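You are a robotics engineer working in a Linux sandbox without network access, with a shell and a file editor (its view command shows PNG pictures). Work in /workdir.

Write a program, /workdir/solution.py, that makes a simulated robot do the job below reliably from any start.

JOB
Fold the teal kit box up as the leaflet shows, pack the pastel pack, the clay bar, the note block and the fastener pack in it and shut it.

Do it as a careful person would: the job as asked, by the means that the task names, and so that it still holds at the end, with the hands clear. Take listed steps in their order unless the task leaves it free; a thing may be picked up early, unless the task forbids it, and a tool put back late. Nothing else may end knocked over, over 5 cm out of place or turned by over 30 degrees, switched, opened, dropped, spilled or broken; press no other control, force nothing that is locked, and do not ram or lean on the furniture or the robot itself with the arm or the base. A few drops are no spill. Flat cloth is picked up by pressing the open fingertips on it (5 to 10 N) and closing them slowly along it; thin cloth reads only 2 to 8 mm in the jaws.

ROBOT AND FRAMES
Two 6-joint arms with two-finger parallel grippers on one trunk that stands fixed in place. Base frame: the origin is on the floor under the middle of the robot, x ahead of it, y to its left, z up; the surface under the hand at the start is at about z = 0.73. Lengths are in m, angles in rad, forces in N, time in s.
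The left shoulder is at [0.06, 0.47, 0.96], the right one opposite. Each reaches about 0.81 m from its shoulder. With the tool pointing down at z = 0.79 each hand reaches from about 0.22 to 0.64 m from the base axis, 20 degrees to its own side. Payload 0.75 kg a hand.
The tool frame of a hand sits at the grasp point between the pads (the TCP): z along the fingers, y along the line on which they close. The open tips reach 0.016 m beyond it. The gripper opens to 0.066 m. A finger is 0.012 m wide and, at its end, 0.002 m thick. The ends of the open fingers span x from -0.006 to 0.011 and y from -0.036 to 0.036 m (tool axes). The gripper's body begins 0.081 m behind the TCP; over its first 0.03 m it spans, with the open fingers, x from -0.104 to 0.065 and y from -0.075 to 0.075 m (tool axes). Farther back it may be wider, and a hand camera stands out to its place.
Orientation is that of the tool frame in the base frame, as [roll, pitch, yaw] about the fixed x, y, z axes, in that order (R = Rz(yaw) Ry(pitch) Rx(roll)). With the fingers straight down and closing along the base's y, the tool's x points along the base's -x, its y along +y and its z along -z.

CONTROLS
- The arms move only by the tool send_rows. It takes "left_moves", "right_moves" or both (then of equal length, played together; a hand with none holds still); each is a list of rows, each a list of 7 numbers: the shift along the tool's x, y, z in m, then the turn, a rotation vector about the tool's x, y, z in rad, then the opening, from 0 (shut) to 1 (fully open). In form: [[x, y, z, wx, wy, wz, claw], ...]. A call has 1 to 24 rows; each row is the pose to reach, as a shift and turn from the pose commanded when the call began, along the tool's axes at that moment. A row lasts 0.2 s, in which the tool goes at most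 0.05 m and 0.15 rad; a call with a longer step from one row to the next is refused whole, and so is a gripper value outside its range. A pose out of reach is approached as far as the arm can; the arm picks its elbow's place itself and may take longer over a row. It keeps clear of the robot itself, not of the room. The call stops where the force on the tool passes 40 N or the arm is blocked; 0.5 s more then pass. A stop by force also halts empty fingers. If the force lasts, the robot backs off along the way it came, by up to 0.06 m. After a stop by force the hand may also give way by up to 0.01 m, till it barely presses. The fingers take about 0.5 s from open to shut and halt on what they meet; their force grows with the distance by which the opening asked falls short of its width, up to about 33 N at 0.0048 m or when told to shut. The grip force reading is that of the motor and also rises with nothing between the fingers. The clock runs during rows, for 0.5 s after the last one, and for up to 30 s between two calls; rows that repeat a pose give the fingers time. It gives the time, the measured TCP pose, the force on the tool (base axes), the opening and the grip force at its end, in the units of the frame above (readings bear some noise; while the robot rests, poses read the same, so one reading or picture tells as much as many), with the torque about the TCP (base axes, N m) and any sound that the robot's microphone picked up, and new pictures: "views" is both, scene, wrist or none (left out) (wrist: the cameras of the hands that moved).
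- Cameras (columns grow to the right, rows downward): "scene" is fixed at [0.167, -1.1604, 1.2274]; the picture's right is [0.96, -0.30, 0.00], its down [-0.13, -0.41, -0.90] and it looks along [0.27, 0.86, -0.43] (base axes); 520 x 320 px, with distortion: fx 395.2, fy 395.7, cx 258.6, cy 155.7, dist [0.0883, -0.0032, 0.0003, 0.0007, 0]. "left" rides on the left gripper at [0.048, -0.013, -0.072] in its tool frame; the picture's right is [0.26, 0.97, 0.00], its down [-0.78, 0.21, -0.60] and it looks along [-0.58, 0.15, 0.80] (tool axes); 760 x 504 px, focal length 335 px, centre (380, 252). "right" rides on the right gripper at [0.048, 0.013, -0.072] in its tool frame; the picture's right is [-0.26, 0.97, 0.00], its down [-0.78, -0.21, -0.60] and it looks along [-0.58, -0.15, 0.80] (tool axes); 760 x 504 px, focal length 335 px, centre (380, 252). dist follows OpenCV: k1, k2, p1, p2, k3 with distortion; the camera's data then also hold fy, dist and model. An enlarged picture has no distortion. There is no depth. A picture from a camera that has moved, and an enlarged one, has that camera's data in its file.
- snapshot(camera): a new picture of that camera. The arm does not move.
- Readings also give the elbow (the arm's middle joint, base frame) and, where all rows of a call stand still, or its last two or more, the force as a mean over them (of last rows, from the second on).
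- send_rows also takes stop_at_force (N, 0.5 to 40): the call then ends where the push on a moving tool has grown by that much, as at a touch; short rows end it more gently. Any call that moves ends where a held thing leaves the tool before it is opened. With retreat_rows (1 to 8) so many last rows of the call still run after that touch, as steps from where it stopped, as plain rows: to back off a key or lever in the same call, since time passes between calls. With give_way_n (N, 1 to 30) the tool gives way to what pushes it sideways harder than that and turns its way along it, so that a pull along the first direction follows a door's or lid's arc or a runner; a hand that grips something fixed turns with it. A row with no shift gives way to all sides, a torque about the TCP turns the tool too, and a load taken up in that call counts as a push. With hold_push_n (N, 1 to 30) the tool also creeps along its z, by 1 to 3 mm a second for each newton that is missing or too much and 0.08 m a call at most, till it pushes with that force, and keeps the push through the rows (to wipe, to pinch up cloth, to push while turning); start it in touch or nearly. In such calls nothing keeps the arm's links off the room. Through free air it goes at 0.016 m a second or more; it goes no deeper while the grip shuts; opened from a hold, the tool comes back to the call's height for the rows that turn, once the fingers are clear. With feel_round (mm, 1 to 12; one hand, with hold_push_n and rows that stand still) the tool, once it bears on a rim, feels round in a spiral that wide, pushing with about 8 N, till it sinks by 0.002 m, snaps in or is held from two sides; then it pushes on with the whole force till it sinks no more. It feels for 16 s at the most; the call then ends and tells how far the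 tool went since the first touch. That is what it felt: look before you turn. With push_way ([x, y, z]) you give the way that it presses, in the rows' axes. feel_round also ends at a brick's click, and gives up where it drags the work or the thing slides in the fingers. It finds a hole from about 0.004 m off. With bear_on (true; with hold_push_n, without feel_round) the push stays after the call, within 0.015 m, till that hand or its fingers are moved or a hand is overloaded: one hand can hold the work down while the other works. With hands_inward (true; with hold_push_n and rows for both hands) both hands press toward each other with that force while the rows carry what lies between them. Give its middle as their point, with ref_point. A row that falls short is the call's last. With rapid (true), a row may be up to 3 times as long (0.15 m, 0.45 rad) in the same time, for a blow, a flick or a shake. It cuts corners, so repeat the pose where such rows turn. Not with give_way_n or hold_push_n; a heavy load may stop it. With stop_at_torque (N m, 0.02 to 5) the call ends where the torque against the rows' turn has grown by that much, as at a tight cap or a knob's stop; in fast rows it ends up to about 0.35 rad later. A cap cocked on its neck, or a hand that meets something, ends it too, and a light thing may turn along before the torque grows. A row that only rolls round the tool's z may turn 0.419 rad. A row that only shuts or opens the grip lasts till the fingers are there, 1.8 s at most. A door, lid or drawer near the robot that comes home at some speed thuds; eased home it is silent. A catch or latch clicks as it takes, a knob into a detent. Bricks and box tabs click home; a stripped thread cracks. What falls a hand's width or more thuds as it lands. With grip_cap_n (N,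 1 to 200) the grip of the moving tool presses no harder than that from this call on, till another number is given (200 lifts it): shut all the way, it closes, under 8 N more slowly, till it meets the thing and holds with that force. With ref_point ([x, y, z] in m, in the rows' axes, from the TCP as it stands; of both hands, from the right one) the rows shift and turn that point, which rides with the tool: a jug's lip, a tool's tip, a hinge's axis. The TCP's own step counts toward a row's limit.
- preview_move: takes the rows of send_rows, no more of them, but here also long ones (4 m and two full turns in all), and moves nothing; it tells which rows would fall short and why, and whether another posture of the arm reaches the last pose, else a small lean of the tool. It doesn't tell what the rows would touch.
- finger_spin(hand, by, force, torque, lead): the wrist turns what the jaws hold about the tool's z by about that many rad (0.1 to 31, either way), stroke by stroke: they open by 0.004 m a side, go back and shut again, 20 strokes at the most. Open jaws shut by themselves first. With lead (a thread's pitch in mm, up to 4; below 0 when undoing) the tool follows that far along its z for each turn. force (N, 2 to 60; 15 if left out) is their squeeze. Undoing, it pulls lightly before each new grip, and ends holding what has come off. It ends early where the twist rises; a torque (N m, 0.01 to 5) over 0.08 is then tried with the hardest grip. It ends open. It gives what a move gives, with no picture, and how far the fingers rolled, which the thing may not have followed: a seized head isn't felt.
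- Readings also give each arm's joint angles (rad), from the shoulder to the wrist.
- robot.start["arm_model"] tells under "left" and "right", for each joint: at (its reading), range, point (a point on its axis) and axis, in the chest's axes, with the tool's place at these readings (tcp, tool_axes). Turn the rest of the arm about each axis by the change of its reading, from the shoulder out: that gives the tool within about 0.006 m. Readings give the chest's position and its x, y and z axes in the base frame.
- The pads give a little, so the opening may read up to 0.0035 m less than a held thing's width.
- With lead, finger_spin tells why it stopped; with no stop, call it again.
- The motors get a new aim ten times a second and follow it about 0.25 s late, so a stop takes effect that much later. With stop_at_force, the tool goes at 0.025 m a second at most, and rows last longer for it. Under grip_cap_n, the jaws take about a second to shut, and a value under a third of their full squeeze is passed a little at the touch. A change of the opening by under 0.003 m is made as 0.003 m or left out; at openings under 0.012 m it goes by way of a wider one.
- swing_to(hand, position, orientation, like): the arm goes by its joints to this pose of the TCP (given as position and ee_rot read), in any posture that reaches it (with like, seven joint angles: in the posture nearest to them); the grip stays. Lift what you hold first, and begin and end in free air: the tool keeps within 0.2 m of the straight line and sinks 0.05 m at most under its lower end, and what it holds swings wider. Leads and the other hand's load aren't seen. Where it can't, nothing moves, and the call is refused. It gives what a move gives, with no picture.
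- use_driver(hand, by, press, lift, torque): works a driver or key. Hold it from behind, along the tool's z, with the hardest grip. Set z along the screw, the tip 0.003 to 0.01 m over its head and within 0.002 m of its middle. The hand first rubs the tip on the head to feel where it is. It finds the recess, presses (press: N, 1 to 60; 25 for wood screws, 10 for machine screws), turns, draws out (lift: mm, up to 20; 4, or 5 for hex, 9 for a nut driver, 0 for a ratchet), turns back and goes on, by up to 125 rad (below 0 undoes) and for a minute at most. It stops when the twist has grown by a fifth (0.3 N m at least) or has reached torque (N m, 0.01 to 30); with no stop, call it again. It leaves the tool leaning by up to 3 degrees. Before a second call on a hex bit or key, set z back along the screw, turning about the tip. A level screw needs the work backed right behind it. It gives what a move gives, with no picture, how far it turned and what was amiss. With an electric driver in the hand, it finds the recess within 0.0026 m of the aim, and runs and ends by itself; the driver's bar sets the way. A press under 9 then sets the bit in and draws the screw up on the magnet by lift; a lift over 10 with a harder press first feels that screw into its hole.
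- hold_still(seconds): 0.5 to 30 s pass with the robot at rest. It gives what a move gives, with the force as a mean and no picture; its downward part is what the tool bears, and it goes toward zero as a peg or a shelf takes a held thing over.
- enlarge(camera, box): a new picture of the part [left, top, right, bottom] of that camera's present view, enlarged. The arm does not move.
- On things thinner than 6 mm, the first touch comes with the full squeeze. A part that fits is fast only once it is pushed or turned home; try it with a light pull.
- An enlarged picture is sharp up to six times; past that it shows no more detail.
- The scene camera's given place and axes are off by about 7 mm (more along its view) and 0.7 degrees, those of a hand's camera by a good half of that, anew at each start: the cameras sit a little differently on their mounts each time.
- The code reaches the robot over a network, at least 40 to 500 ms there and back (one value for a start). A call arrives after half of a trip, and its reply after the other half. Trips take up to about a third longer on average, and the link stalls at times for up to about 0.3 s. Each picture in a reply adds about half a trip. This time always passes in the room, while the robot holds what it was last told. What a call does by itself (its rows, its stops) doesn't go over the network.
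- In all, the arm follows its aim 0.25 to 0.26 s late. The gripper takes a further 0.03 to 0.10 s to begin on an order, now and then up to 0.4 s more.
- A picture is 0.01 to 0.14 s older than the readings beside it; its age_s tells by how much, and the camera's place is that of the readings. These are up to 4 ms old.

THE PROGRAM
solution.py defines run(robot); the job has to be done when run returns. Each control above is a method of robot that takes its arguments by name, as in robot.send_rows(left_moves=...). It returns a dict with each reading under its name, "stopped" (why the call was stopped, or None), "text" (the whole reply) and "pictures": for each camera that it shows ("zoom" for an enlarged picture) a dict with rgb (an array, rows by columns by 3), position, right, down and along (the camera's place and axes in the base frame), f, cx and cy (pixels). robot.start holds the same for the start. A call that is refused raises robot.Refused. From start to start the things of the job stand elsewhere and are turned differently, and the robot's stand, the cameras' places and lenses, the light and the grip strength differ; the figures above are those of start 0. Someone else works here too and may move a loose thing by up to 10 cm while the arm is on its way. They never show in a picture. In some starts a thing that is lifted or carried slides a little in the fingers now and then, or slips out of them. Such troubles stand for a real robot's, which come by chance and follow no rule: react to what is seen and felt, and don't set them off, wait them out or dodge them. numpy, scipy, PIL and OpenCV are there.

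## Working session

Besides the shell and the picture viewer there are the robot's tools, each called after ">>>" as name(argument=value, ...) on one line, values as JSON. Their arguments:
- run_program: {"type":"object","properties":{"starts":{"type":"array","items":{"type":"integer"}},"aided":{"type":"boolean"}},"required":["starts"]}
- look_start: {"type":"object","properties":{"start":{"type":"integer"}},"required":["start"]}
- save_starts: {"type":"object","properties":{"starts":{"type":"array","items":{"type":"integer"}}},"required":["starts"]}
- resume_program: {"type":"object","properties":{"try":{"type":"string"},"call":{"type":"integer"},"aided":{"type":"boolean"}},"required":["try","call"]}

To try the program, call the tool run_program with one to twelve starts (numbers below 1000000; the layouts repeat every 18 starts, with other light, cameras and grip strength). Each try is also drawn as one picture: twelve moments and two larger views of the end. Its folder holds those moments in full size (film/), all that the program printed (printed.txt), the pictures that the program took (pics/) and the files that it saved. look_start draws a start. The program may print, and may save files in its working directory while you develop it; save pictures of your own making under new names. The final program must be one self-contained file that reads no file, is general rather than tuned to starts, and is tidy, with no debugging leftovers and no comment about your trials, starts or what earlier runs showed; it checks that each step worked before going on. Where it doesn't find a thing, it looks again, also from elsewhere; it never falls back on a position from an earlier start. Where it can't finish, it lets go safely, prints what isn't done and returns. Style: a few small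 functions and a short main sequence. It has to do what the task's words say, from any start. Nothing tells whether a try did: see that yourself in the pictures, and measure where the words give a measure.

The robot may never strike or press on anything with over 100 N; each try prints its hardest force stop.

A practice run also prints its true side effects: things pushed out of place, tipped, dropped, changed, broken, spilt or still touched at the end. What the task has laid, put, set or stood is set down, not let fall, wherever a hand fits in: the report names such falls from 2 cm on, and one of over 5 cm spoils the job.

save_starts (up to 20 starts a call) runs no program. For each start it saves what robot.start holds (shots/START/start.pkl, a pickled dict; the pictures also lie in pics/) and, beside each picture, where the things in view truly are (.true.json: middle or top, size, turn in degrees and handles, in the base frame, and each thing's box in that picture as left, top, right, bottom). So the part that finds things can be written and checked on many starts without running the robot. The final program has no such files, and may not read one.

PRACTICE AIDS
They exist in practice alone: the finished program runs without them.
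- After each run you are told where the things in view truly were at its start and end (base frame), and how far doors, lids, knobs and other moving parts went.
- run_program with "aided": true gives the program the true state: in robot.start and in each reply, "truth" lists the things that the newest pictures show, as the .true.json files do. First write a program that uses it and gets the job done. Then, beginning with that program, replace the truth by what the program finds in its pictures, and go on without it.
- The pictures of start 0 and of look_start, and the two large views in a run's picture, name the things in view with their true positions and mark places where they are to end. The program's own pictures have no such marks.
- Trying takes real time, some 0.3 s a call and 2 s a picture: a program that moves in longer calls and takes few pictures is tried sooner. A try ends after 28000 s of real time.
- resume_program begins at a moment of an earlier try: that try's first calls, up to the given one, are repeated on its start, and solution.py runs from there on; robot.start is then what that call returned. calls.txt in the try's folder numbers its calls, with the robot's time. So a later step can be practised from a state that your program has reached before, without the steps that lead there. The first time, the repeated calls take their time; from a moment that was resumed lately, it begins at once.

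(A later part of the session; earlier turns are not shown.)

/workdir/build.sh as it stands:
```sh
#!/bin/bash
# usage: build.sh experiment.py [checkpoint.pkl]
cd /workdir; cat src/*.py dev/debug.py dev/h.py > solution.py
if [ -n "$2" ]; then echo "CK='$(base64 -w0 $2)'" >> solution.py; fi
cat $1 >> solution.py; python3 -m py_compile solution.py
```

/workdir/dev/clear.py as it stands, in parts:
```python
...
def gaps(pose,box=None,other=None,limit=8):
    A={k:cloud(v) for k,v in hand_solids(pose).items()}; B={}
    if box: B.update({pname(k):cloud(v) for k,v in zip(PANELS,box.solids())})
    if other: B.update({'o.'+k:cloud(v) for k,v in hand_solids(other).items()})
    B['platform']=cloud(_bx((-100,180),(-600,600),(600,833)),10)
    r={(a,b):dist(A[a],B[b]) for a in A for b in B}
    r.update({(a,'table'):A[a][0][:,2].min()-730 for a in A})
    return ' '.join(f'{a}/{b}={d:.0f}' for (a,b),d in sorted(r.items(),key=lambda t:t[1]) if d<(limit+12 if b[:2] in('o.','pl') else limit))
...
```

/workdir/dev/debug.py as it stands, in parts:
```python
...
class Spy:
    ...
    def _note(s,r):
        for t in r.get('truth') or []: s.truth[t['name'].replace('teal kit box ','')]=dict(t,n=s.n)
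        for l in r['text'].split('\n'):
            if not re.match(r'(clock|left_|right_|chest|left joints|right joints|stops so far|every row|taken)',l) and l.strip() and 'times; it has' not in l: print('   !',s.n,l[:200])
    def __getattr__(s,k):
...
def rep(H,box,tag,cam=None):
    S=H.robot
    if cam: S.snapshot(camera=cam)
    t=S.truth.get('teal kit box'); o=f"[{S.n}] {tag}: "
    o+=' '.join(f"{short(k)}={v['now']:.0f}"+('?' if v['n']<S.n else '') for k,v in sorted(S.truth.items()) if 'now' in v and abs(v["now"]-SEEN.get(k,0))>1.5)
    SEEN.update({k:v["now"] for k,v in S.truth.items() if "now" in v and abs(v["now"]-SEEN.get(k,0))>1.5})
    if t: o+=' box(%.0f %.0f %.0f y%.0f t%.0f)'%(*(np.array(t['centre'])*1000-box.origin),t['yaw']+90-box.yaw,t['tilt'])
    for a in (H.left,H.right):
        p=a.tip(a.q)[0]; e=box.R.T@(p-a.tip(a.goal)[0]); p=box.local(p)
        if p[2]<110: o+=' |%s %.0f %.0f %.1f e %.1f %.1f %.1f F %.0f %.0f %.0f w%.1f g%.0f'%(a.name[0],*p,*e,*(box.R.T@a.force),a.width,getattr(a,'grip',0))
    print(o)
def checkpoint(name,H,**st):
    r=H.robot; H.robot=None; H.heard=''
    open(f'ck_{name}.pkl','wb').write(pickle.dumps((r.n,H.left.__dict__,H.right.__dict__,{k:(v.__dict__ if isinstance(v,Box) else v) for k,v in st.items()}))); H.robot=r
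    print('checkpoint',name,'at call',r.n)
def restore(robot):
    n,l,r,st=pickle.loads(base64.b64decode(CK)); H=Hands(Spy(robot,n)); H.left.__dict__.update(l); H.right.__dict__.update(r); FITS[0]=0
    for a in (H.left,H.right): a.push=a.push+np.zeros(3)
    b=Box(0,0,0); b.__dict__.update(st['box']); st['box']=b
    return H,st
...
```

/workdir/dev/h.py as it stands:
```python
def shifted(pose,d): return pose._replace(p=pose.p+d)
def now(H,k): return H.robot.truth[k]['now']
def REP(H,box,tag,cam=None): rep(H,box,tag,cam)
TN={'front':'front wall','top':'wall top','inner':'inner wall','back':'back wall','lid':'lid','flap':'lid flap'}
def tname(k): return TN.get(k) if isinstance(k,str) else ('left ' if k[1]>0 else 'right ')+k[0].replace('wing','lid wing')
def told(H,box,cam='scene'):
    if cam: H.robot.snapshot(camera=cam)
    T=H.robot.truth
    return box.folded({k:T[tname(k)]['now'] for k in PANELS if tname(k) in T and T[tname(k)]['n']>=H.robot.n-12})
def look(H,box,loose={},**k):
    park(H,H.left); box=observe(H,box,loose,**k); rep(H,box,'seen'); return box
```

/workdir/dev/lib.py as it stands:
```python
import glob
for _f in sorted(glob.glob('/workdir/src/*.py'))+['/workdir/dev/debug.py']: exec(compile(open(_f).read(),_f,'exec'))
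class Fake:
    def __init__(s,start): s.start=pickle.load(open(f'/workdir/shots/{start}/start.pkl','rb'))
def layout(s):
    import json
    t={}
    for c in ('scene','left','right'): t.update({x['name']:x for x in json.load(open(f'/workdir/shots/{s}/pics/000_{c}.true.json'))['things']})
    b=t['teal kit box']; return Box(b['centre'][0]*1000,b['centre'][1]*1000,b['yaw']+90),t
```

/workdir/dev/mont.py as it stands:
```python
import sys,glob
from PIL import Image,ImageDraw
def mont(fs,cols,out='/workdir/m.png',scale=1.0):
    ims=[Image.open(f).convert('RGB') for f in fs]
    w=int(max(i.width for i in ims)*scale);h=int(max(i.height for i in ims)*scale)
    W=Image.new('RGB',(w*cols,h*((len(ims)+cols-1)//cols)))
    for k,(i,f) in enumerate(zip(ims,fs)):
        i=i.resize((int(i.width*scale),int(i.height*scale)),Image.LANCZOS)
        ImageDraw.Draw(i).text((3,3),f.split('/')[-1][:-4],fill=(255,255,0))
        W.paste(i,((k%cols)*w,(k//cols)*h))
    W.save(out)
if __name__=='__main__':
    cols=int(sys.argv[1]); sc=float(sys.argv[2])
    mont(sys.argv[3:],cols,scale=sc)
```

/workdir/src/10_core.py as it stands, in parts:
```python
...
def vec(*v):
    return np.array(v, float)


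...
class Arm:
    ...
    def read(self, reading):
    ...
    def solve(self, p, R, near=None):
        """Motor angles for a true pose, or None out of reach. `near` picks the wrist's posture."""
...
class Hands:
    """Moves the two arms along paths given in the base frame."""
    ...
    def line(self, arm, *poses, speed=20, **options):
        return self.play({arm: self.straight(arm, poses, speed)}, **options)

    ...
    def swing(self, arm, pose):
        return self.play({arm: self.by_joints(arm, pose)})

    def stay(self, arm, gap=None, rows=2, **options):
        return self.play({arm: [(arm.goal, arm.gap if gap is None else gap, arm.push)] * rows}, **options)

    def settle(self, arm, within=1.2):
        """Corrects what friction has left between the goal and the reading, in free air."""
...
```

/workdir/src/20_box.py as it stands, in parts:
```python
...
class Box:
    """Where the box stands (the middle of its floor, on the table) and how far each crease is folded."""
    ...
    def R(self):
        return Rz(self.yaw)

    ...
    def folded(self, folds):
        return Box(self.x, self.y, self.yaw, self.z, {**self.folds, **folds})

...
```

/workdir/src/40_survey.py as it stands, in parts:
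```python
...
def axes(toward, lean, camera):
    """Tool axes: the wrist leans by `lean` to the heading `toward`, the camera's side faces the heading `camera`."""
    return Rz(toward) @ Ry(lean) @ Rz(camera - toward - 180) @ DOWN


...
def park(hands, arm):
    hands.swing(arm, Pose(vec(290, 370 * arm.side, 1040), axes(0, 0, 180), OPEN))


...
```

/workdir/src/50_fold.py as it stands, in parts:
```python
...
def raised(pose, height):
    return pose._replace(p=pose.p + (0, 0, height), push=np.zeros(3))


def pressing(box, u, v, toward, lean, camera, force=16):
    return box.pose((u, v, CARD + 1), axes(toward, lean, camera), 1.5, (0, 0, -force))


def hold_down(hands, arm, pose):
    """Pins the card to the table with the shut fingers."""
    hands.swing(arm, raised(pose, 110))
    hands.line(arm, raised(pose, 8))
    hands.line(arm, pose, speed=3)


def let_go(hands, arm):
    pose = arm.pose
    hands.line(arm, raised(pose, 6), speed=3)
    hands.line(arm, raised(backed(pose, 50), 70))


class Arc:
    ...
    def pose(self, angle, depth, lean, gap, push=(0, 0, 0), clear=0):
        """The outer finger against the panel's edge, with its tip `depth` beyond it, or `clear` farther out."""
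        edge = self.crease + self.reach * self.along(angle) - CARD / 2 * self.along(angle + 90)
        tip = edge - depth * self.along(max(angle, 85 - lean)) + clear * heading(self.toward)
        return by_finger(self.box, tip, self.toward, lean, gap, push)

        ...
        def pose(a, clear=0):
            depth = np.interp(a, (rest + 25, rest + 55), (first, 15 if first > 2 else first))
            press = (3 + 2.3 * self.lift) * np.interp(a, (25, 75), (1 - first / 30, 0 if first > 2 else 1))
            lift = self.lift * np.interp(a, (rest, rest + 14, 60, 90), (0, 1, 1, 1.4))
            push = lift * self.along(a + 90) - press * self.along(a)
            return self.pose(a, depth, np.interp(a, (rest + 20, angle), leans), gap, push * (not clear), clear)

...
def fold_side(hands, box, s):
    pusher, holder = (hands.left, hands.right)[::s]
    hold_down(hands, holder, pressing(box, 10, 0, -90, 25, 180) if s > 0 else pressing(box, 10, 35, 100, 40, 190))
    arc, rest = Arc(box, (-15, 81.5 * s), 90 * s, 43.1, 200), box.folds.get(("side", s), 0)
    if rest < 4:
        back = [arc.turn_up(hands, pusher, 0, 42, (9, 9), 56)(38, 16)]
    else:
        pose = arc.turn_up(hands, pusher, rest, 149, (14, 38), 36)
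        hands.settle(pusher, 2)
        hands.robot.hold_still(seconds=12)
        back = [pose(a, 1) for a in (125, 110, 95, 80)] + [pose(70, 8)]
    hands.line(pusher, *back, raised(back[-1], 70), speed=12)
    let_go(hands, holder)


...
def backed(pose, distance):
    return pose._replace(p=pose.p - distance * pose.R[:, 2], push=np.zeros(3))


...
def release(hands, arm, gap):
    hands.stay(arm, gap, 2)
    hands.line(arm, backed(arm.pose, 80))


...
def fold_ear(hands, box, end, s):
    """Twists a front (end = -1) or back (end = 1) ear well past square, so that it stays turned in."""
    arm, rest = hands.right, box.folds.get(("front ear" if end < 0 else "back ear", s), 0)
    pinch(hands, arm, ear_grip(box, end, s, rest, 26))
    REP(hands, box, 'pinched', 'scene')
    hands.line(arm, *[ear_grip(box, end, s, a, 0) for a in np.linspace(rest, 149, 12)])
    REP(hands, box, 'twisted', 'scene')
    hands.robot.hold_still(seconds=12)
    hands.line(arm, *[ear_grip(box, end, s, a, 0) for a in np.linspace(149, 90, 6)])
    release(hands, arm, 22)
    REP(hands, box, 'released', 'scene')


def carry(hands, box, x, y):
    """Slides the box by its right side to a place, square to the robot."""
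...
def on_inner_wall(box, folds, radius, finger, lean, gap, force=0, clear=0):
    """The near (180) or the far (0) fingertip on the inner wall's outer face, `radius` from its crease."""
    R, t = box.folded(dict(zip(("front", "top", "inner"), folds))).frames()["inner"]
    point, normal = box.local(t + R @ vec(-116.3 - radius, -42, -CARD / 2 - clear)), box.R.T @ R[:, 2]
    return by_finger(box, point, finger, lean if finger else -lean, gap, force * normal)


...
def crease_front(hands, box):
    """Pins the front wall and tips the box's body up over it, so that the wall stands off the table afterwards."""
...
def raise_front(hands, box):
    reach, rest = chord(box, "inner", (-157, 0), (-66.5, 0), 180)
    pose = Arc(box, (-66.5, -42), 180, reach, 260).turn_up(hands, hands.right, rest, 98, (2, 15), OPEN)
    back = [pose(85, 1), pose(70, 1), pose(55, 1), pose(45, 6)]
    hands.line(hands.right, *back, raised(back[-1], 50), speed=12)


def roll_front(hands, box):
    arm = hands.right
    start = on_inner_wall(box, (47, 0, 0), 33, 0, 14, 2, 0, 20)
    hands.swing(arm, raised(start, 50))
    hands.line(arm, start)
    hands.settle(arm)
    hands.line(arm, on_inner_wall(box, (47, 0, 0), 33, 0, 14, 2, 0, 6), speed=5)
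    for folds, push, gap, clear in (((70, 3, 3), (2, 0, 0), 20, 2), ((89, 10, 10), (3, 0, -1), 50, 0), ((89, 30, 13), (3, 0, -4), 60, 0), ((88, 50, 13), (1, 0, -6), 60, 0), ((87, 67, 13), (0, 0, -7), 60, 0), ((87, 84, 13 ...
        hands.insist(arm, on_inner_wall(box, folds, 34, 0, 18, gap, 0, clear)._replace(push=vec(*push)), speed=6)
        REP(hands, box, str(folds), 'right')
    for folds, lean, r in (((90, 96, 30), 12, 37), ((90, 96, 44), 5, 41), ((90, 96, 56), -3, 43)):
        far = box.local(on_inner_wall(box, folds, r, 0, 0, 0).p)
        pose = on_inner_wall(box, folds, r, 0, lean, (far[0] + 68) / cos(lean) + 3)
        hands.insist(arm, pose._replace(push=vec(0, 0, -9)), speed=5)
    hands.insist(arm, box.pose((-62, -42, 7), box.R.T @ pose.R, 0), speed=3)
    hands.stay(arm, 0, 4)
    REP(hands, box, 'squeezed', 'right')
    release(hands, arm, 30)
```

```bash
cd /workdir
sed -i 's/rest, 149, (14, 38), 36)/rest, 142, (14, 36), 36)/; s/np.linspace(rest, 149, 12)/np.linspace(rest, 146, 12)/; s/np.linspace(149, 90, 6)/np.linspace(146, 88, 6)/' src/50_fold.py
cat > dev/c3.py <<'E'
exec(open('/workdir/dev/clear.py').read())
box=Box(379,-124.5,0,730,{('side',1):88,('side',-1):88,('front ear',1):90,('front ear',-1):90,'front':90,'top':75,'inner':105})
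r=box.pose((-62,-42,10),box.R.T@on_inner_wall(box,(90,96,56),43,0,-3,30).R,10)
H=Hands(Fake(7))
for v in (10,25):
  for toward,lean,cam in ((100,30,10),(100,30,100),(100,30,190),(90,25,90),(90,25,0),(90,25,180),(90,35,90)):
    h=box.pose((-61,v,48),axes(toward,lean,cam),1.5); print(v,toward,lean,cam,H.left.solve(h.p,h.R) is not None,gaps(h,None,r))
for u in (22,40):
  print(u,gaps(pressing(box,u,12,100,32,10),box.folded({'front':92,'top':62,'inner':12}),limit=20))
E
python3 dev/c3.py
```

```text
10 100 30 10 True rail/o.mount=-16 f+/o.mount=4 wrist/o.mount=6 cam/o.mount=14 rail/o.wrist=18
10 100 30 100 True wrist/o.mount=2 mount/o.mount=8 rail/o.mount=10 f-/o.mount=12 f+/o.mount=13 mount/o.wrist=19
10 100 30 190 True rail/o.mount=-16 f-/o.mount=4 wrist/o.mount=6 cam/o.mount=8
10 90 25 90 True wrist/o.mount=-4 f+/o.mount=5 rail/o.mount=5 f-/o.mount=7 mount/o.mount=7 mount/o.wrist=12
10 90 25 0 True rail/o.mount=-13 f+/o.mount=1 wrist/o.mount=1 cam/o.mount=4 rail/o.wrist=15 mount/o.mount=17
10 90 25 180 True rail/o.mount=-13 f-/o.mount=1 wrist/o.mount=1 cam/o.mount=5 mount/o.mount=13 rail/o.wrist=15
10 90 35 90 True wrist/o.mount=12 mount/o.mount=12 f+/o.mount=17 rail/o.mount=18 f-/o.mount=19
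25 100 30 10 True rail/o.mount=-15 f+/o.mount=13 wrist/o.mount=17
25 100 30 100 True mount/o.mount=10 wrist/o.mount=13 f-/o.mount=19
25 100 30 190 True rail/o.mount=-15 f-/o.mount=14 wrist/o.mount=17 cam/o.mount=18
25 90 25 90 True mount/o.mount=7 wrist/o.mount=8 f+/o.mount=15 f-/o.mount=16 rail/o.mount=18
25 90 25 0 True rail/o.mount=-16 f+/o.mount=8 wrist/o.mount=13 cam/o.mount=14
25 90 25 180 True rail/o.mount=-15 f-/o.mount=8 wrist/o.mount=12 cam/o.mount=17
25 90 35 90 True mount/o.mount=15
22 f-/floor=-1 f+/floor=1 f-/table=2 f+/table=4 f-/LS=5 f-/inner=5 f+/inner=8 rail/inner=9 rail/LS=11 cam/LS=16 cam/LBE=17
40 f-/floor=-1 f+/floor=1 f-/table=2 f+/table=4 f-/LS=5 rail/LS=11 f-/LBE=12 cam/LBE=17 f+/back=18 f-/back=18 wrist/inner=19 f-/inner=19
```

```bash
cd /workdir && python3 - <<'E'
s=open('src/50_fold.py').read()
s=s.replace("    release(hands, arm, 30)\n","")
open('src/50_fold.py','w').write(s)
E
cat > dev/e21.py <<'E'
def run(robot):
    H,st=restore(robot); box=st['box']; L,Rr=H.left,H.right
    p=pressing(box,42,12,100,32,10); H.line(L,raised(L.pose,6),raised(p,6),p,speed=5)
    roll_front(H,box)
    checkpoint('squeezed',H,box=box)
    q=Rr.pose
    for f in (10,20):
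        H.line(Rr,q._replace(push=vec(0,0,-f)),speed=3); H.stay(Rr); rep(H,box,f'drag{f}','right')
    H.line(Rr,q,speed=3)
    let_go(H,L)
    p=box.pose((-60,25,48),axes(90,35,90),1.5)
    H.swing(L,raised(backed(p,30),30)); H.line(L,raised(p,6)); H.settle(L)
    for f in (6,14,22,30):
        H.line(L,p._replace(push=vec(0,0,-f)),speed=3); H.stay(L); rep(H,box,f'press{f}','left')
    H.stay(Rr,20,3); rep(H,box,'open','left')
    H.line(L,raised(p,4),raised(backed(p,30),30)); rep(H,box,'off','left')
    release(H,Rr,30); rep(H,box,'free','right')
    checkpoint('rolled',H,box=box)
E
./build.sh dev/e21.py runs/035_start7/ck_hooked.pkl
```

```text
(no output)
```

>>> resume_program(try="runs/035_start7", call=229, aided=true)

```text
start 7: the program ran to its end; ended at 629 s after 62 calls; force stops 2, the hardest at 45 N; side effects: kit box front is still touched; kit box inner is still touched; picture: runs/041_start7/film.png
truly, at the start (base frame, m): teal kit box middle [0.335, -0.153, 0.731], turned -84.0 degrees; pastel pack middle [0.423, 0.202, 0.747], turned -82.0 degrees; teal kit box inside top [0.337, -0.152, 0.733], turned -84.0 degrees; clay bar middle [0.333, 0.19, 0.748], turned -82.0 degrees; note block middle [0.436, 0.1, 0.747], turned -82.0 degrees; fastener pack middle [0.347, 0.088, 0.748], turned -82.0 degrees; school goods board middle [0.384, 0.151, 0.734], turned -82.0 degrees; teal kit box left front ear middle [0.235, -0.06, 0.731], turned to -0.0 degrees (shut 90.0, open 0.0); teal kit box left side middle [0.325, -0.05, 0.731], turned to 0.0 degrees (shut 90.0, open 0.0); teal kit box front wall middle [0.248, -0.162, 0.731], turned to -0.0 degrees (shut 90.0, open 0.0); teal kit box wall top middle [0.223, -0.164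, 0.731], turned to -0.0 degrees (shut 90.0, open 0.0); teal kit box inner wall middle [0.198, -0.167, 0.731], turned to -0.0 degrees (shut 90.0, open 0.0); teal kit box left back ear middle [0.412, -0.041, 0.731], turned to 0.0 degrees (shut 90.0, open 0.0); teal kit box left lid wing middle [0.499, -0.042, 0.731], turned to 0.0 degrees (shut 90.0, open 0.0); teal kit box back wall middle [0.423, -0.143, 0.731], turned to -0.0 degrees (shut 90.0, open 0.0); teal kit box right front ear middle [0.256, -0.265, 0.731], turned to -0.0 degrees (shut 90.0, open 0.0)
truly, at the end (base frame, m): teal kit box middle [0.364, -0.147, 0.787], turned -87.0 degrees; pastel pack middle [0.423, 0.202, 0.747], turned -82.0 degrees; teal kit box inside top [0.366, -0.146, 0.788], turned -87.0 degrees; clay bar middle [0.333, 0.19, 0.748], turned -82.0 degrees; note block middle [0.436, 0.1, 0.747], turned -82.0 degrees; fastener pack middle [0.347, 0.088, 0.748], turned -82.0 degrees; teal kit box right front ear middle [0.309, -0.201, 0.829], turned to 89.3 degrees (shut 90.0, open 0.0); teal kit box inner wall middle [0.32, -0.145, 0.829], turned to 102.8 degrees (shut 90.0, open 0.0); teal kit box wall top middle [0.309, -0.143, 0.846], turned to 43.8 degrees (shut 90.0, open 0.0); teal kit box front wall middle [0.302, -0.146, 0.823], turned to 87.0 degrees (shut 90.0, open 0.0); teal kit box right side middle [0.372, -0.226, 0.817], turned to 87.5 degrees (shut 90.0, open 0.0); teal kit box left side middle [0.364, -0.062, 0.8], turned to 87.5 degrees (shut 90.0, open 0.0); teal kit box right back ear middle [0.458, -0.224, 0.798], turned to -0.4 degrees (shut 90.0, open 0.0); teal kit box back wall middle [0.45, -0.144, 0.769], turned to 1.2 degrees (shut 90.0, open 0.0); teal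 kit box left back ear middle [0.45, -0.06, 0.781], turned to -0.2 degrees (shut 90.0, open 0.0); teal kit box lid middle [0.532, -0.142, 0.754], turned to 1.3 degrees (shut 90.0, open 0.0)
truly, parts that move: teal kit box left front ear turns from 90 (shut) to 0 (open) degrees: -0 at the start, -0 to 107.9 on the way, 89.3 at the end; teal kit box left side turns from 90 (shut) to 0 (open) degrees: 0 at the start, 0 to 87.8 on the way, 87.5 at the end; teal kit box front wall turns from 90 (shut) to 0 (open) degrees: -0 at the start, -0 to 93.2 on the way, 87 at the end; teal kit box wall top turns from 90 (shut) to 0 (open) degrees: -0 at the start, -0 to 60.5 on the way, 43.8 at the end; teal kit box inner wall turns from 90 (shut) to 0 (open) degrees: -0 at the start, -0 to 121.6 on the way, 102.8 at the end; teal kit box left back ear turns from 90 (shut) to 0 (open) degrees: 0 at the start, -0.3 to 0 on the way, -0.2 at the end; teal kit box left lid wing turns from 90 (shut) to 0 (open) degrees: 0 at the start, 0 to 0 on the way, 0 at the end; teal kit box back wall turns from 90 (shut) to 0 (open) degrees: -0 at the start, -0 to 1.6 on the way, 1.2 at the end
=12 LFE=108 RFE=107 top=14 box(2 -3 -0 y3 t0) |l 47 14 3.0 e 5.0 2.1 -1.0 F 1 0 22 w0.6 g0 |r -69 -40 67.0 e 1.4 -0.5 -0.9 F -7 -4 6 w59.5 g0
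[244] (88, 50, 13): top=38 box(2 -3 -0 y3 t0) |l 47 14 2.9 e 5.1 2.1 -1.1 F 0 1 23 w0.3 g0 |r -62 -40 56.5 e 1.0 -0.3 -1.5 F -3 -3 7 w60.2 g0
[246] (87, 67, 13): inner=15 LFE=105 RFE=105 top=55 box(2 -3 -0 y3 t0) |l 47 14 3.0 e 5.3 1.7 -1.0 F 1 1 22 w0.3 g0 |r -58 -40 47.6 e 0.8 -0.3 -0.1 F -3 -2 10 w59.8 g0
[248] (87, 84, 13): inner=46 top=46 box(2 -3 -0 y3 t0) |l 47 14 2.9 e 5.5 1.8 -1.1 F 2 -0 20 w0.3 g0 |r -56 -39 40.5 e 0.4 0.2 4.7 F -11 -8 23 w59.5 g0
   ! 249 stopped in row 2 (right hand): the force on the tool passed its limit at 45 N (the readings are from after the stop); the commanded pose is now the measured one
[252] (88, 96, 17): front=90 inner=72 LFE=93 LS=84 RFE=93 RS=84 top=50 box(2 -3 -0 y3 t0) |l 47 14 3.0 e 5.3 2.1 -1.0 F 5 -7 13 w0.3 g0 |r -55 -36 30.1 e 2.3 3.1 5.7 F -1 -1 5 w60.2 g0
[258] squeezed: back=2 inner=121 LFE=90 LS=88 RFE=90 RS=88 top=58 box(0 -3 2 y1 t1) |l 46 14 3.9 e 3.8 1.5 -0.1 F -1 1 14 w0.6 g0 |r -56 -42 9.7 e 6.0 -0.4 2.7 F 7 2 -9 w8.3 g30
checkpoint squeezed at call 258
[261] drag10:  box(-1 -3 2 y1 t1) |l 45 13 3.7 e 2.7 1.1 -0.3 F -1 -2 13 w0.3 g0 |r -57 -43 8.7 e 5.1 -1.0 1.7 F 7 4 -4 w8.3 g30
[264] drag20:  box(-3 -3 -0 y1 t0) |l 43 13 3.1 e 1.3 0.6 -0.9 F -0 -2 12 w0.3 g0 |r -58 -43 6.5 e 3.7 -1.3 -0.5 F 3 1 5 w8.3 g30
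[275] press6: top=60 box(-4 -1 4 y1 t2) |l -59 22 52.8 e 0.5 -2.6 4.8 F -0 2 15 w1.9 g2 |r -60 -41 11.6 e 2.3 0.9 4.6 F 2 -2 -6 w8.6 g30
[278] press14: inner=119 box(-4 -2 4 y1 t2) |l -59 22 52.7 e 0.6 -2.9 4.7 F -2 7 24 w1.9 g2 |r -60 -41 11.4 e 2.2 0.7 4.4 F 1 -1 -7 w8.6 g30
[281] press22:  box(-4 -2 3 y1 t2) |l -60 22 52.4 e 0.3 -2.9 4.4 F -4 5 32 w1.9 g2 |r -60 -41 11.0 e 1.9 0.7 4.0 F 2 -1 -9 w8.6 g31
   ! 282 stopped in row 1 (left hand): the force on the tool passed its limit at 40 N (the readings are from after the stop); the commanded pose is now the measured one
[284] press30:  box(-4 -2 3 y1 t2) |l -59 21 55.2 e 0.8 -0.3 2.6 F -1 1 -5 w1.6 g0 |r -60 -42 10.7 e 2.2 0.3 3.7 F -0 -0 0 w8.3 g30
[286] open: inner=115 top=50 box(-7 -0 1 y0 t0) |l -59 20 56.5 e 1.2 -1.3 4.0 F 0 1 -5 w1.6 g0 |r -60 -39 13.4 e 2.3 3.0 6.4 F 2 1 -5 w18.2 g2
[288] off:  box(-7 -0 1 y0 t0) |r -60 -39 13.8 e 2.3 3.1 6.8 F 2 2 -3 w18.2 g2
[291] free: front=87 inner=103 top=44 box(-15 -22 56 y3 t14) |r -57 -61 88.2 e 1.1 3.0 4.4 F 4 3 -4 w28.8 g2
checkpoint rolled at call 291
```

```bash
cd /workdir && cat runs/041_start7/printed.txt | sed 's/|l [^|]*//' | cut -c1-150 | head -10
```

```text
[238] (70, 3, 3): front=74 inner=2 LFE=86 LS=80 RFE=86 RS=80 top=2 box(-5 -4 -0 y0 t0) |r -101 -42 77.6 e 3.2 -1.0 -0.0 F -0 -0 -4 w19.8 g0
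[240] (89, 10, 10): front=90 inner=5 LFE=90 RFE=90 top=5 box(1 -3 -0 y3 t0) |r -82 -40 75.8 e -1.3 -0.4 -0.6 F -4 -3 1 w49.6 g0
[242] (89, 30, 13): front=93 inner=12 LFE=108 RFE=107 top=14 box(2 -3 -0 y3 t0) |r -69 -40 67.0 e 1.4 -0.5 -0.9 F -7 -4 6 w59.5 g0
[244] (88, 50, 13): top=38 box(2 -3 -0 y3 t0) |r -62 -40 56.5 e 1.0 -0.3 -1.5 F -3 -3 7 w60.2 g0
[246] (87, 67, 13): inner=15 LFE=105 RFE=105 top=55 box(2 -3 -0 y3 t0) |r -58 -40 47.6 e 0.8 -0.3 -0.1 F -3 -2 10 w59.8 g0
[248] (87, 84, 13): inner=46 top=46 box(2 -3 -0 y3 t0) |r -56 -39 40.5 e 0.4 0.2 4.7 F -11 -8 23 w59.5 g0
   ! 249 stopped in row 2 (right hand): the force on the tool passed its limit at 45 N (the readings are from after the stop); the commanded pose is n
[252] (88, 96, 17): front=90 inner=72 LFE=93 LS=84 RFE=93 RS=84 top=50 box(2 -3 -0 y3 t0) |r -55 -36 30.1 e 2.3 3.1 5.7 F -1 -1 5 w60.2 g0
[258] squeezed: back=2 inner=121 LFE=90 LS=88 RFE=90 RS=88 top=58 box(0 -3 2 y1 t1) |r -56 -42 9.7 e 6.0 -0.4 2.7 F 7 2 -9 w8.3 g30
checkpoint squeezed at call 258
```

```bash
cd /workdir && sed -i 's/rest, 142, (14, 36), 36)/rest, 145, (14, 37), 36)/; s/np.linspace(rest, 146, 12)/np.linspace(rest, 149, 12)/; s/np.linspace(146, 88, 6)/np.linspace(149, 90, 6)/' src/50_fold.py
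python3 - <<'E'
s=open('dev/h.py').read()
s=s.replace("def REP(H,box,tag,cam=None): rep(H,box,tag,cam)","LOUD=[True]\ndef REP(H,box,tag,cam=None):\n    if LOUD[0]: rep(H,box,tag,cam)")
open('dev/h.py','w').write(s)
s=open('dev/debug.py').read()
s=s.replace("""o+=' |%s %.0f %.0f %.1f e %.1f %.1f %.1f F %.0f %.0f %.0f w%.1f g%.0f'%""","""o+=' |%s %.0f %.0f %.0f e %.0f %.0f %.0f F %.0f %.0f %.0f w%.1f g%.0f'%""").replace("print('   !',s.n,l[:200])","print('   !',s.n,l[:95])")
open('dev/debug.py','w').write(s)
E
cat > dev/e20.py <<'E'
def run(robot):
    H,st=restore(robot); box=st['box']; L,Rr=H.left,H.right; LOUD[0]=False
    for s in (-1,1):
        for _ in range(3):
            if box.folds.get(('side',s),0)<76:
                fold_side(H,box,s); box=look(H,box,{('side',s):(0,100),('front ear',s):(-30,0),('back ear',s):(-30,0)}); park(H,Rr)
    checkpoint('side',H,box=box)
    hold_down(H,L,pressing(box,170,93,115,38,205,10))
    for s in (1,-1): fold_ear(H,box,-1,s)
    let_go(H,L); box=box.folded({('front ear',s):88 for s in (1,-1)})
    box=look(H,box); box=carry(H,box,375,-125); park(H,Rr)
    checkpoint('ears',H,box=box)
    crease_front(H,box); box=look(H,box,{'front':(0,90)}); park(H,Rr)
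    checkpoint('creased',H,box=box)
    hold_down(H,L,pressing(box,38,12,100,32,10)._replace(push=vec(-2,0,-21)))
    raise_front(H,box); LOUD[0]=True
    checkpoint('hooked',H,box=box)
    roll_front(H,box)
    checkpoint('squeezed',H,box=box)
    let_go(H,L)
    p=box.pose((-59,25,51),axes(90,35,90),1.5)
    H.swing(L,raised(backed(p,30),30)); H.line(L,raised(p,6)); H.settle(L)
    H.line(L,p._replace(push=vec(0,0,-10)),speed=3); H.stay(L); rep(H,box,f'press','left')
    for cap in (12,7):
        H.stay(Rr,0,6,grip_cap_n=cap); rep(H,box,f'cap{cap}','left')
    for f in (18,26):
        H.line(L,p._replace(push=vec(0,0,-f)),speed=3); H.stay(L); rep(H,box,f'press{f}','left')
    H.stay(Rr,30,3,grip_cap_n=200); rep(H,box,'open','left')
    H.line(L,raised(p,4),raised(backed(p,30),30)); rep(H,box,'off','left')
    release(H,Rr,30); rep(H,box,'free','right')
    checkpoint('rolled',H,box=box)
E
./build.sh dev/e20.py runs/019_start7/ck_survey.pkl
```

```text
(no output)
```

>>> resume_program(try="runs/019_start7", call=51, aided=true)

```text
start 7: the program ran to its end; ended at 645 s after 238 calls; force stops 0; side effects: none; picture: runs/042_start7/film.png
truly, at the start (base frame, m): teal kit box middle [0.335, -0.153, 0.731], turned -84.0 degrees; pastel pack middle [0.423, 0.202, 0.747], turned -82.0 degrees; teal kit box inside top [0.337, -0.152, 0.733], turned -84.0 degrees; clay bar middle [0.333, 0.19, 0.748], turned -82.0 degrees; note block middle [0.436, 0.1, 0.747], turned -82.0 degrees; fastener pack middle [0.347, 0.088, 0.748], turned -82.0 degrees; school goods board middle [0.384, 0.151, 0.734], turned -82.0 degrees; teal kit box left front ear middle [0.235, -0.06, 0.731], turned to -0.0 degrees (shut 90.0, open 0.0); teal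 kit box left side middle [0.325, -0.05, 0.731], turned to 0.0 degrees (shut 90.0, open 0.0); teal kit box front wall middle [0.248, -0.162, 0.731], turned to -0.0 degrees (shut 90.0, open 0.0); teal kit box wall top middle [0.223, -0.164, 0.731], turned to -0.0 degrees (shut 90.0, open 0.0); teal kit box inner wall middle [0.198, -0.167, 0.731], turned to -0.0 degrees (shut 90.0, open 0.0); teal kit box left back ear middle [0.412, -0.041, 0.731], turned to 0.0 degrees (shut 90.0, open 0.0); teal kit box left lid wing middle [0.499, -0.042, 0.731], turned to 0.0 degrees (shut 90.0, open 0.0); teal kit box back wall middle [0.423, -0.143, 0.731], turned to -0.0 degrees (shut 90.0, open 0.0); teal kit box right front ear middle [0.256, -0.265, 0.731], turned to -0.0 degrees (shut 90.0, open 0.0)
truly, at the end (base frame, m): teal kit box middle [0.368, -0.127, 0.732], turned -90.0 degrees; pastel pack middle [0.423, 0.202, 0.747], turned -82.0 degrees; teal kit box inside top [0.37, -0.127, 0.733], turned -90.0 degrees; clay bar middle [0.333, 0.19, 0.748], turned -82.0 degrees; note block middle [0.436, 0.1, 0.747], turned -82.0 degrees; fastener pack middle [0.347, 0.088, 0.748], turned -82.0 degrees; teal kit box right front ear middle [0.305, -0.182, 0.753], turned to 89.5 degrees (shut 90.0, open 0.0); teal kit box wall top middle [0.305, -0.127, 0.775], turned to 85.4 degrees (shut 90.0, open 0.0); teal kit box right side middle [0.368, -0.209, 0.753], turned to 89.0 degrees (shut 90.0, open 0.0); teal kit box inner wall middle [0.309, -0.127, 0.754], turned to 93.6 degrees (shut 90.0, open 0.0); teal kit box front wall middle [0.301, -0.127, 0.753], turned to 89.3 degrees (shut 90.0, open 0.0); teal kit box left side middle [0.369, -0.045, 0.753], turned to 88.9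 degrees (shut 90.0, open 0.0); teal kit box right back ear middle [0.455, -0.215, 0.753], turned to -13.3 degrees (shut 90.0, open 0.0); teal kit box back wall middle [0.457, -0.128, 0.732], turned to -0.2 degrees (shut 90.0, open 0.0); teal kit box right lid wing middle [0.542, -0.221, 0.732], turned to 0.0 degrees (shut 90.0, open 0.0); teal kit box lid middle [0.54, -0.128, 0.732], turned to 0.1 degrees (shut 90.0, open 0.0)
truly, parts that move: teal kit box left front ear turns from 90 (shut) to 0 (open) degrees: -0 at the start, -27.1 to 148.9 on the way, 89.5 at the end; teal kit box left side turns from 90 (shut) to 0 (open) degrees: 0 at the start, 0 to 145.7 on the way, 88.9 at the end; teal kit box front wall turns from 90 (shut) to 0 (open) degrees: -0 at the start, -0.1 to 90.7 on the way, 89.3 at the end; teal kit box wall top turns from 90 (shut) to 0 (open) degrees: -0 at the start, -4.4 to 98.4 on the way, 85.4 at the end; teal kit box inner wall turns from 90 (shut) to 0 (open) degrees: -0 at the start, -6.5 to 109.8 on the way, 93.6 at the end; teal kit box left back ear turns from 90 (shut) to 0 (open) degrees: 0 at the start, -27.1 to 0.1 on the way, -11.9 at the end; teal kit box left lid wing turns from 90 (shut) to 0 (open) degrees: 0 at the start, -0.1 to 0.5 on the way, 0 at the end; teal kit box back wall turns from 90 (shut) to 0 (open) degrees: -0 at the start, -1.4 to 0.6 on the way, -0.2 at the end
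8 LS=89~1 LFE=88~3 LBE=-12~2 RS=89~1 RFE=88~3 RBE=-12~2 n=265/327
[196] seen: LFE=89 RFE=88 box(-6 -2 1 y0 t0)
checkpoint ears at call 204
  fit7: 376.6 -125.1 -0.2 front=28~1 LS=88~1 LFE=88~3 LBE=-12~1 RS=89~1 RFE=88~3 RBE=-12~1 n=311/362
[226] seen: front=29 box(-7 -2 1 y0 t0)
checkpoint creased at call 227
checkpoint hooked at call 239
[244] (70, 3, 3): front=70 inner=2 top=3 box(-1 -3 -0 y2 t0) |l 41 13 3 e 3 1 -1 F -3 9 29 w1.0 g0 |r -101 -41 79 e 3 0 2 F -1 1 -4 w19.8 g0
[246] (89, 10, 10): front=90 inner=5 top=6 box(0 -3 -0 y3 t0) |l 43 14 3 e 5 2 -1 F -2 9 28 w1.0 g0 |r -77 -40 77 e 3 -0 0 F -6 -3 3 w50.2 g0
[248] (89, 30, 13): inner=13 RFE=90 top=20 box(0 -3 -0 y3 t0) |l 43 14 3 e 5 2 -1 F -1 8 28 w1.0 g0 |r -70 -40 68 e 1 -0 -0 F -5 -3 7 w60.2 g0
[250] (88, 50, 13): top=42 box(0 -3 -0 y3 t0) |l 43 14 3 e 5 2 -1 F -1 8 30 w1.0 g0 |r -62 -39 57 e 1 0 -1 F -3 -2 6 w60.5 g0
[252] (87, 67, 13): RFE=92 top=64 box(0 -3 -0 y3 t0) |l 43 14 3 e 5 2 -1 F -1 7 30 w1.0 g0 |r -58 -39 46 e 0 0 -1 F -1 -2 7 w60.8 g1
[254] (87, 84, 13): LS=89 RS=89 top=92 box(0 -3 -0 y3 t0) |l 43 13 3 e 5 1 -1 F -1 7 29 w1.0 g0 |r -57 -39 33 e -1 0 -3 F -1 -2 6 w60.5 g0
[256] (88, 96, 17): inner=26 top=98 box(0 -3 -0 y3 t0) |l 43 13 3 e 5 1 -1 F -1 7 28 w1.0 g0 |r -59 -40 24 e -2 -0 -1 F 1 -0 8 w60.8 g1
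[262] squeezed: inner=110 RFE=90 top=70 box(-1 -4 -0 y2 t0) |l 42 13 3 e 4 1 -1 F -1 6 28 w0.6 g0 |r -55 -46 7 e 7 -4 -0 F 7 3 -7 w8.3 g32
checkpoint squeezed at call 262
[272] press:  box(-6 -2 1 y1 t0) |l -61 27 50 e -2 2 -1 F 0 4 16 w2.9 g1 |r -62 -42 8 e 0 -0 1 F 3 2 -6 w8.3 g32
[274] cap12:  box(-7 -3 1 y1 t0) |l -62 27 50 e -3 2 -1 F 1 -1 16 w2.9 g2 |r -63 -43 7 e -1 -1 0 F 3 2 -6 w8.6 g14
[276] cap7: inner=104 top=76 box(-7 -3 1 y0 t0) |l -62 27 49 e -3 2 -2 F 1 -0 15 w2.6 g2 |r -63 -43 7 e -1 -1 0 F 2 2 -5 w9.0 g8
   ! 277 heard: click, click
[279] press18: inner=101 top=80 box(-8 -4 1 y0 t0) |l -62 27 49 e -3 2 -2 F -2 5 22 w2.6 g1 |r -64 -43 7 e -2 -1 0 F 2 2 -6 w9.0 g8
[282] press26:  box(-8 -4 -0 y0 t0) |l -62 27 49 e -3 2 -2 F -2 3 31 w2.6 g1 |r -64 -43 7 e -2 -1 0 F 2 1 -6 w9.0 g7
[284] open: inner=95 top=84 box(-8 -4 1 y0 t0) |l -62 27 48 e -3 2 -3 F -2 3 30 w2.6 g1 |r -64 -43 7 e -2 -1 0 F 1 -1 -2 w30.1 g0
[286] off:  box(-9 -2 1 y0 t0) |l -60 40 105 e -1 -2 -0 F 5 -8 -4 w2.6 g0 |r -64 -43 7 e -2 -1 0 F 1 -0 -2 w30.1 g0
[289] free:  box(-9 -2 1 y0 t0) |l -60 41 106 e -1 -1 0 F 4 -9 -3 w2.6 g0 |r -60 -65 82 e -2 -1 -2 F 2 1 -4 w30.1 g0
checkpoint rolled at call 289
```

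```bash
cd /workdir && cat runs/042_start7/printed.txt | grep -v fit | sed 's/|l [^|]*//' | cut -c1-130 | head -24
```

```text
[69] seen: RS=17 box(-5 -2 -0 y0 t0)
[93] seen: RBE=-14 RFE=-14 RS=88 box(-5 -2 1 y0 t0)
[115] seen: LS=4 box(-6 -2 -0 y0 t0)
[136] seen: LS=15 box(-5 -2 -0 y0 t0)
[160] seen: LBE=-12 LFE=-12 LS=87 box(-5 -1 -0 y0 t0)
checkpoint side at call 161
[196] seen: LFE=89 RFE=88 box(-6 -2 1 y0 t0)
checkpoint ears at call 204
[226] seen: front=29 box(-7 -2 1 y0 t0)
checkpoint creased at call 227
checkpoint hooked at call 239
[244] (70, 3, 3): front=70 inner=2 top=3 box(-1 -3 -0 y2 t0) |r -101 -41 79 e 3 0 2 F -1 1 -4 w19.8 g0
[246] (89, 10, 10): front=90 inner=5 top=6 box(0 -3 -0 y3 t0) |r -77 -40 77 e 3 -0 0 F -6 -3 3 w50.2 g0
[248] (89, 30, 13): inner=13 RFE=90 top=20 box(0 -3 -0 y3 t0) |r -70 -40 68 e 1 -0 -0 F -5 -3 7 w60.2 g0
[250] (88, 50, 13): top=42 box(0 -3 -0 y3 t0) |r -62 -39 57 e 1 0 -1 F -3 -2 6 w60.5 g0
[252] (87, 67, 13): RFE=92 top=64 box(0 -3 -0 y3 t0) |r -58 -39 46 e 0 0 -1 F -1 -2 7 w60.8 g1
[254] (87, 84, 13): LS=89 RS=89 top=92 box(0 -3 -0 y3 t0) |r -57 -39 33 e -1 0 -3 F -1 -2 6 w60.5 g0
[256] (88, 96, 17): inner=26 top=98 box(0 -3 -0 y3 t0) |r -59 -40 24 e -2 -0 -1 F 1 -0 8 w60.8 g1
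[262] squeezed: inner=110 RFE=90 top=70 box(-1 -4 -0 y2 t0) |r -55 -46 7 e 7 -4 -0 F 7 3 -7 w8.3 g32
checkpoint squeezed at call 262
[272] press:  box(-6 -2 1 y1 t0) |r -62 -42 8 e 0 -0 1 F 3 2 -6 w8.3 g32
[274] cap12:  box(-7 -3 1 y1 t0) |r -63 -43 7 e -1 -1 0 F 3 2 -6 w8.6 g14
[276] cap7: inner=104 top=76 box(-7 -3 1 y0 t0) |r -63 -43 7 e -1 -1 0 F 2 2 -5 w9.0 g8
   ! 277 heard: click, click
```

```bash
cd /workdir
cat shots/*/pics/*.true.json | grep -o '"name": "[^"]*"' | sort | uniq -c | sort -rn | awk '{$1="";print}' | tr '\n' ';' | sed 's/"name": //g; s/teal kit box//g'; python3 dev/mont.py 5 0.58 $(for i in $(seq 0 17); do echo shots/$i/pics/000_scene.png; done)
```

```text
 ""; " left side"; " inside"; " back wall"; "pastel pack"; "note block"; "fastener pack"; "clay bar"; " right side"; " front wall"; " left back ear"; "school goods board"; " right back ear"; " right front ear"; " left front ear"; " wall top"; " lid"; " inner wall"; " left lid wing"; " right lid wing"; " lid flap";
```

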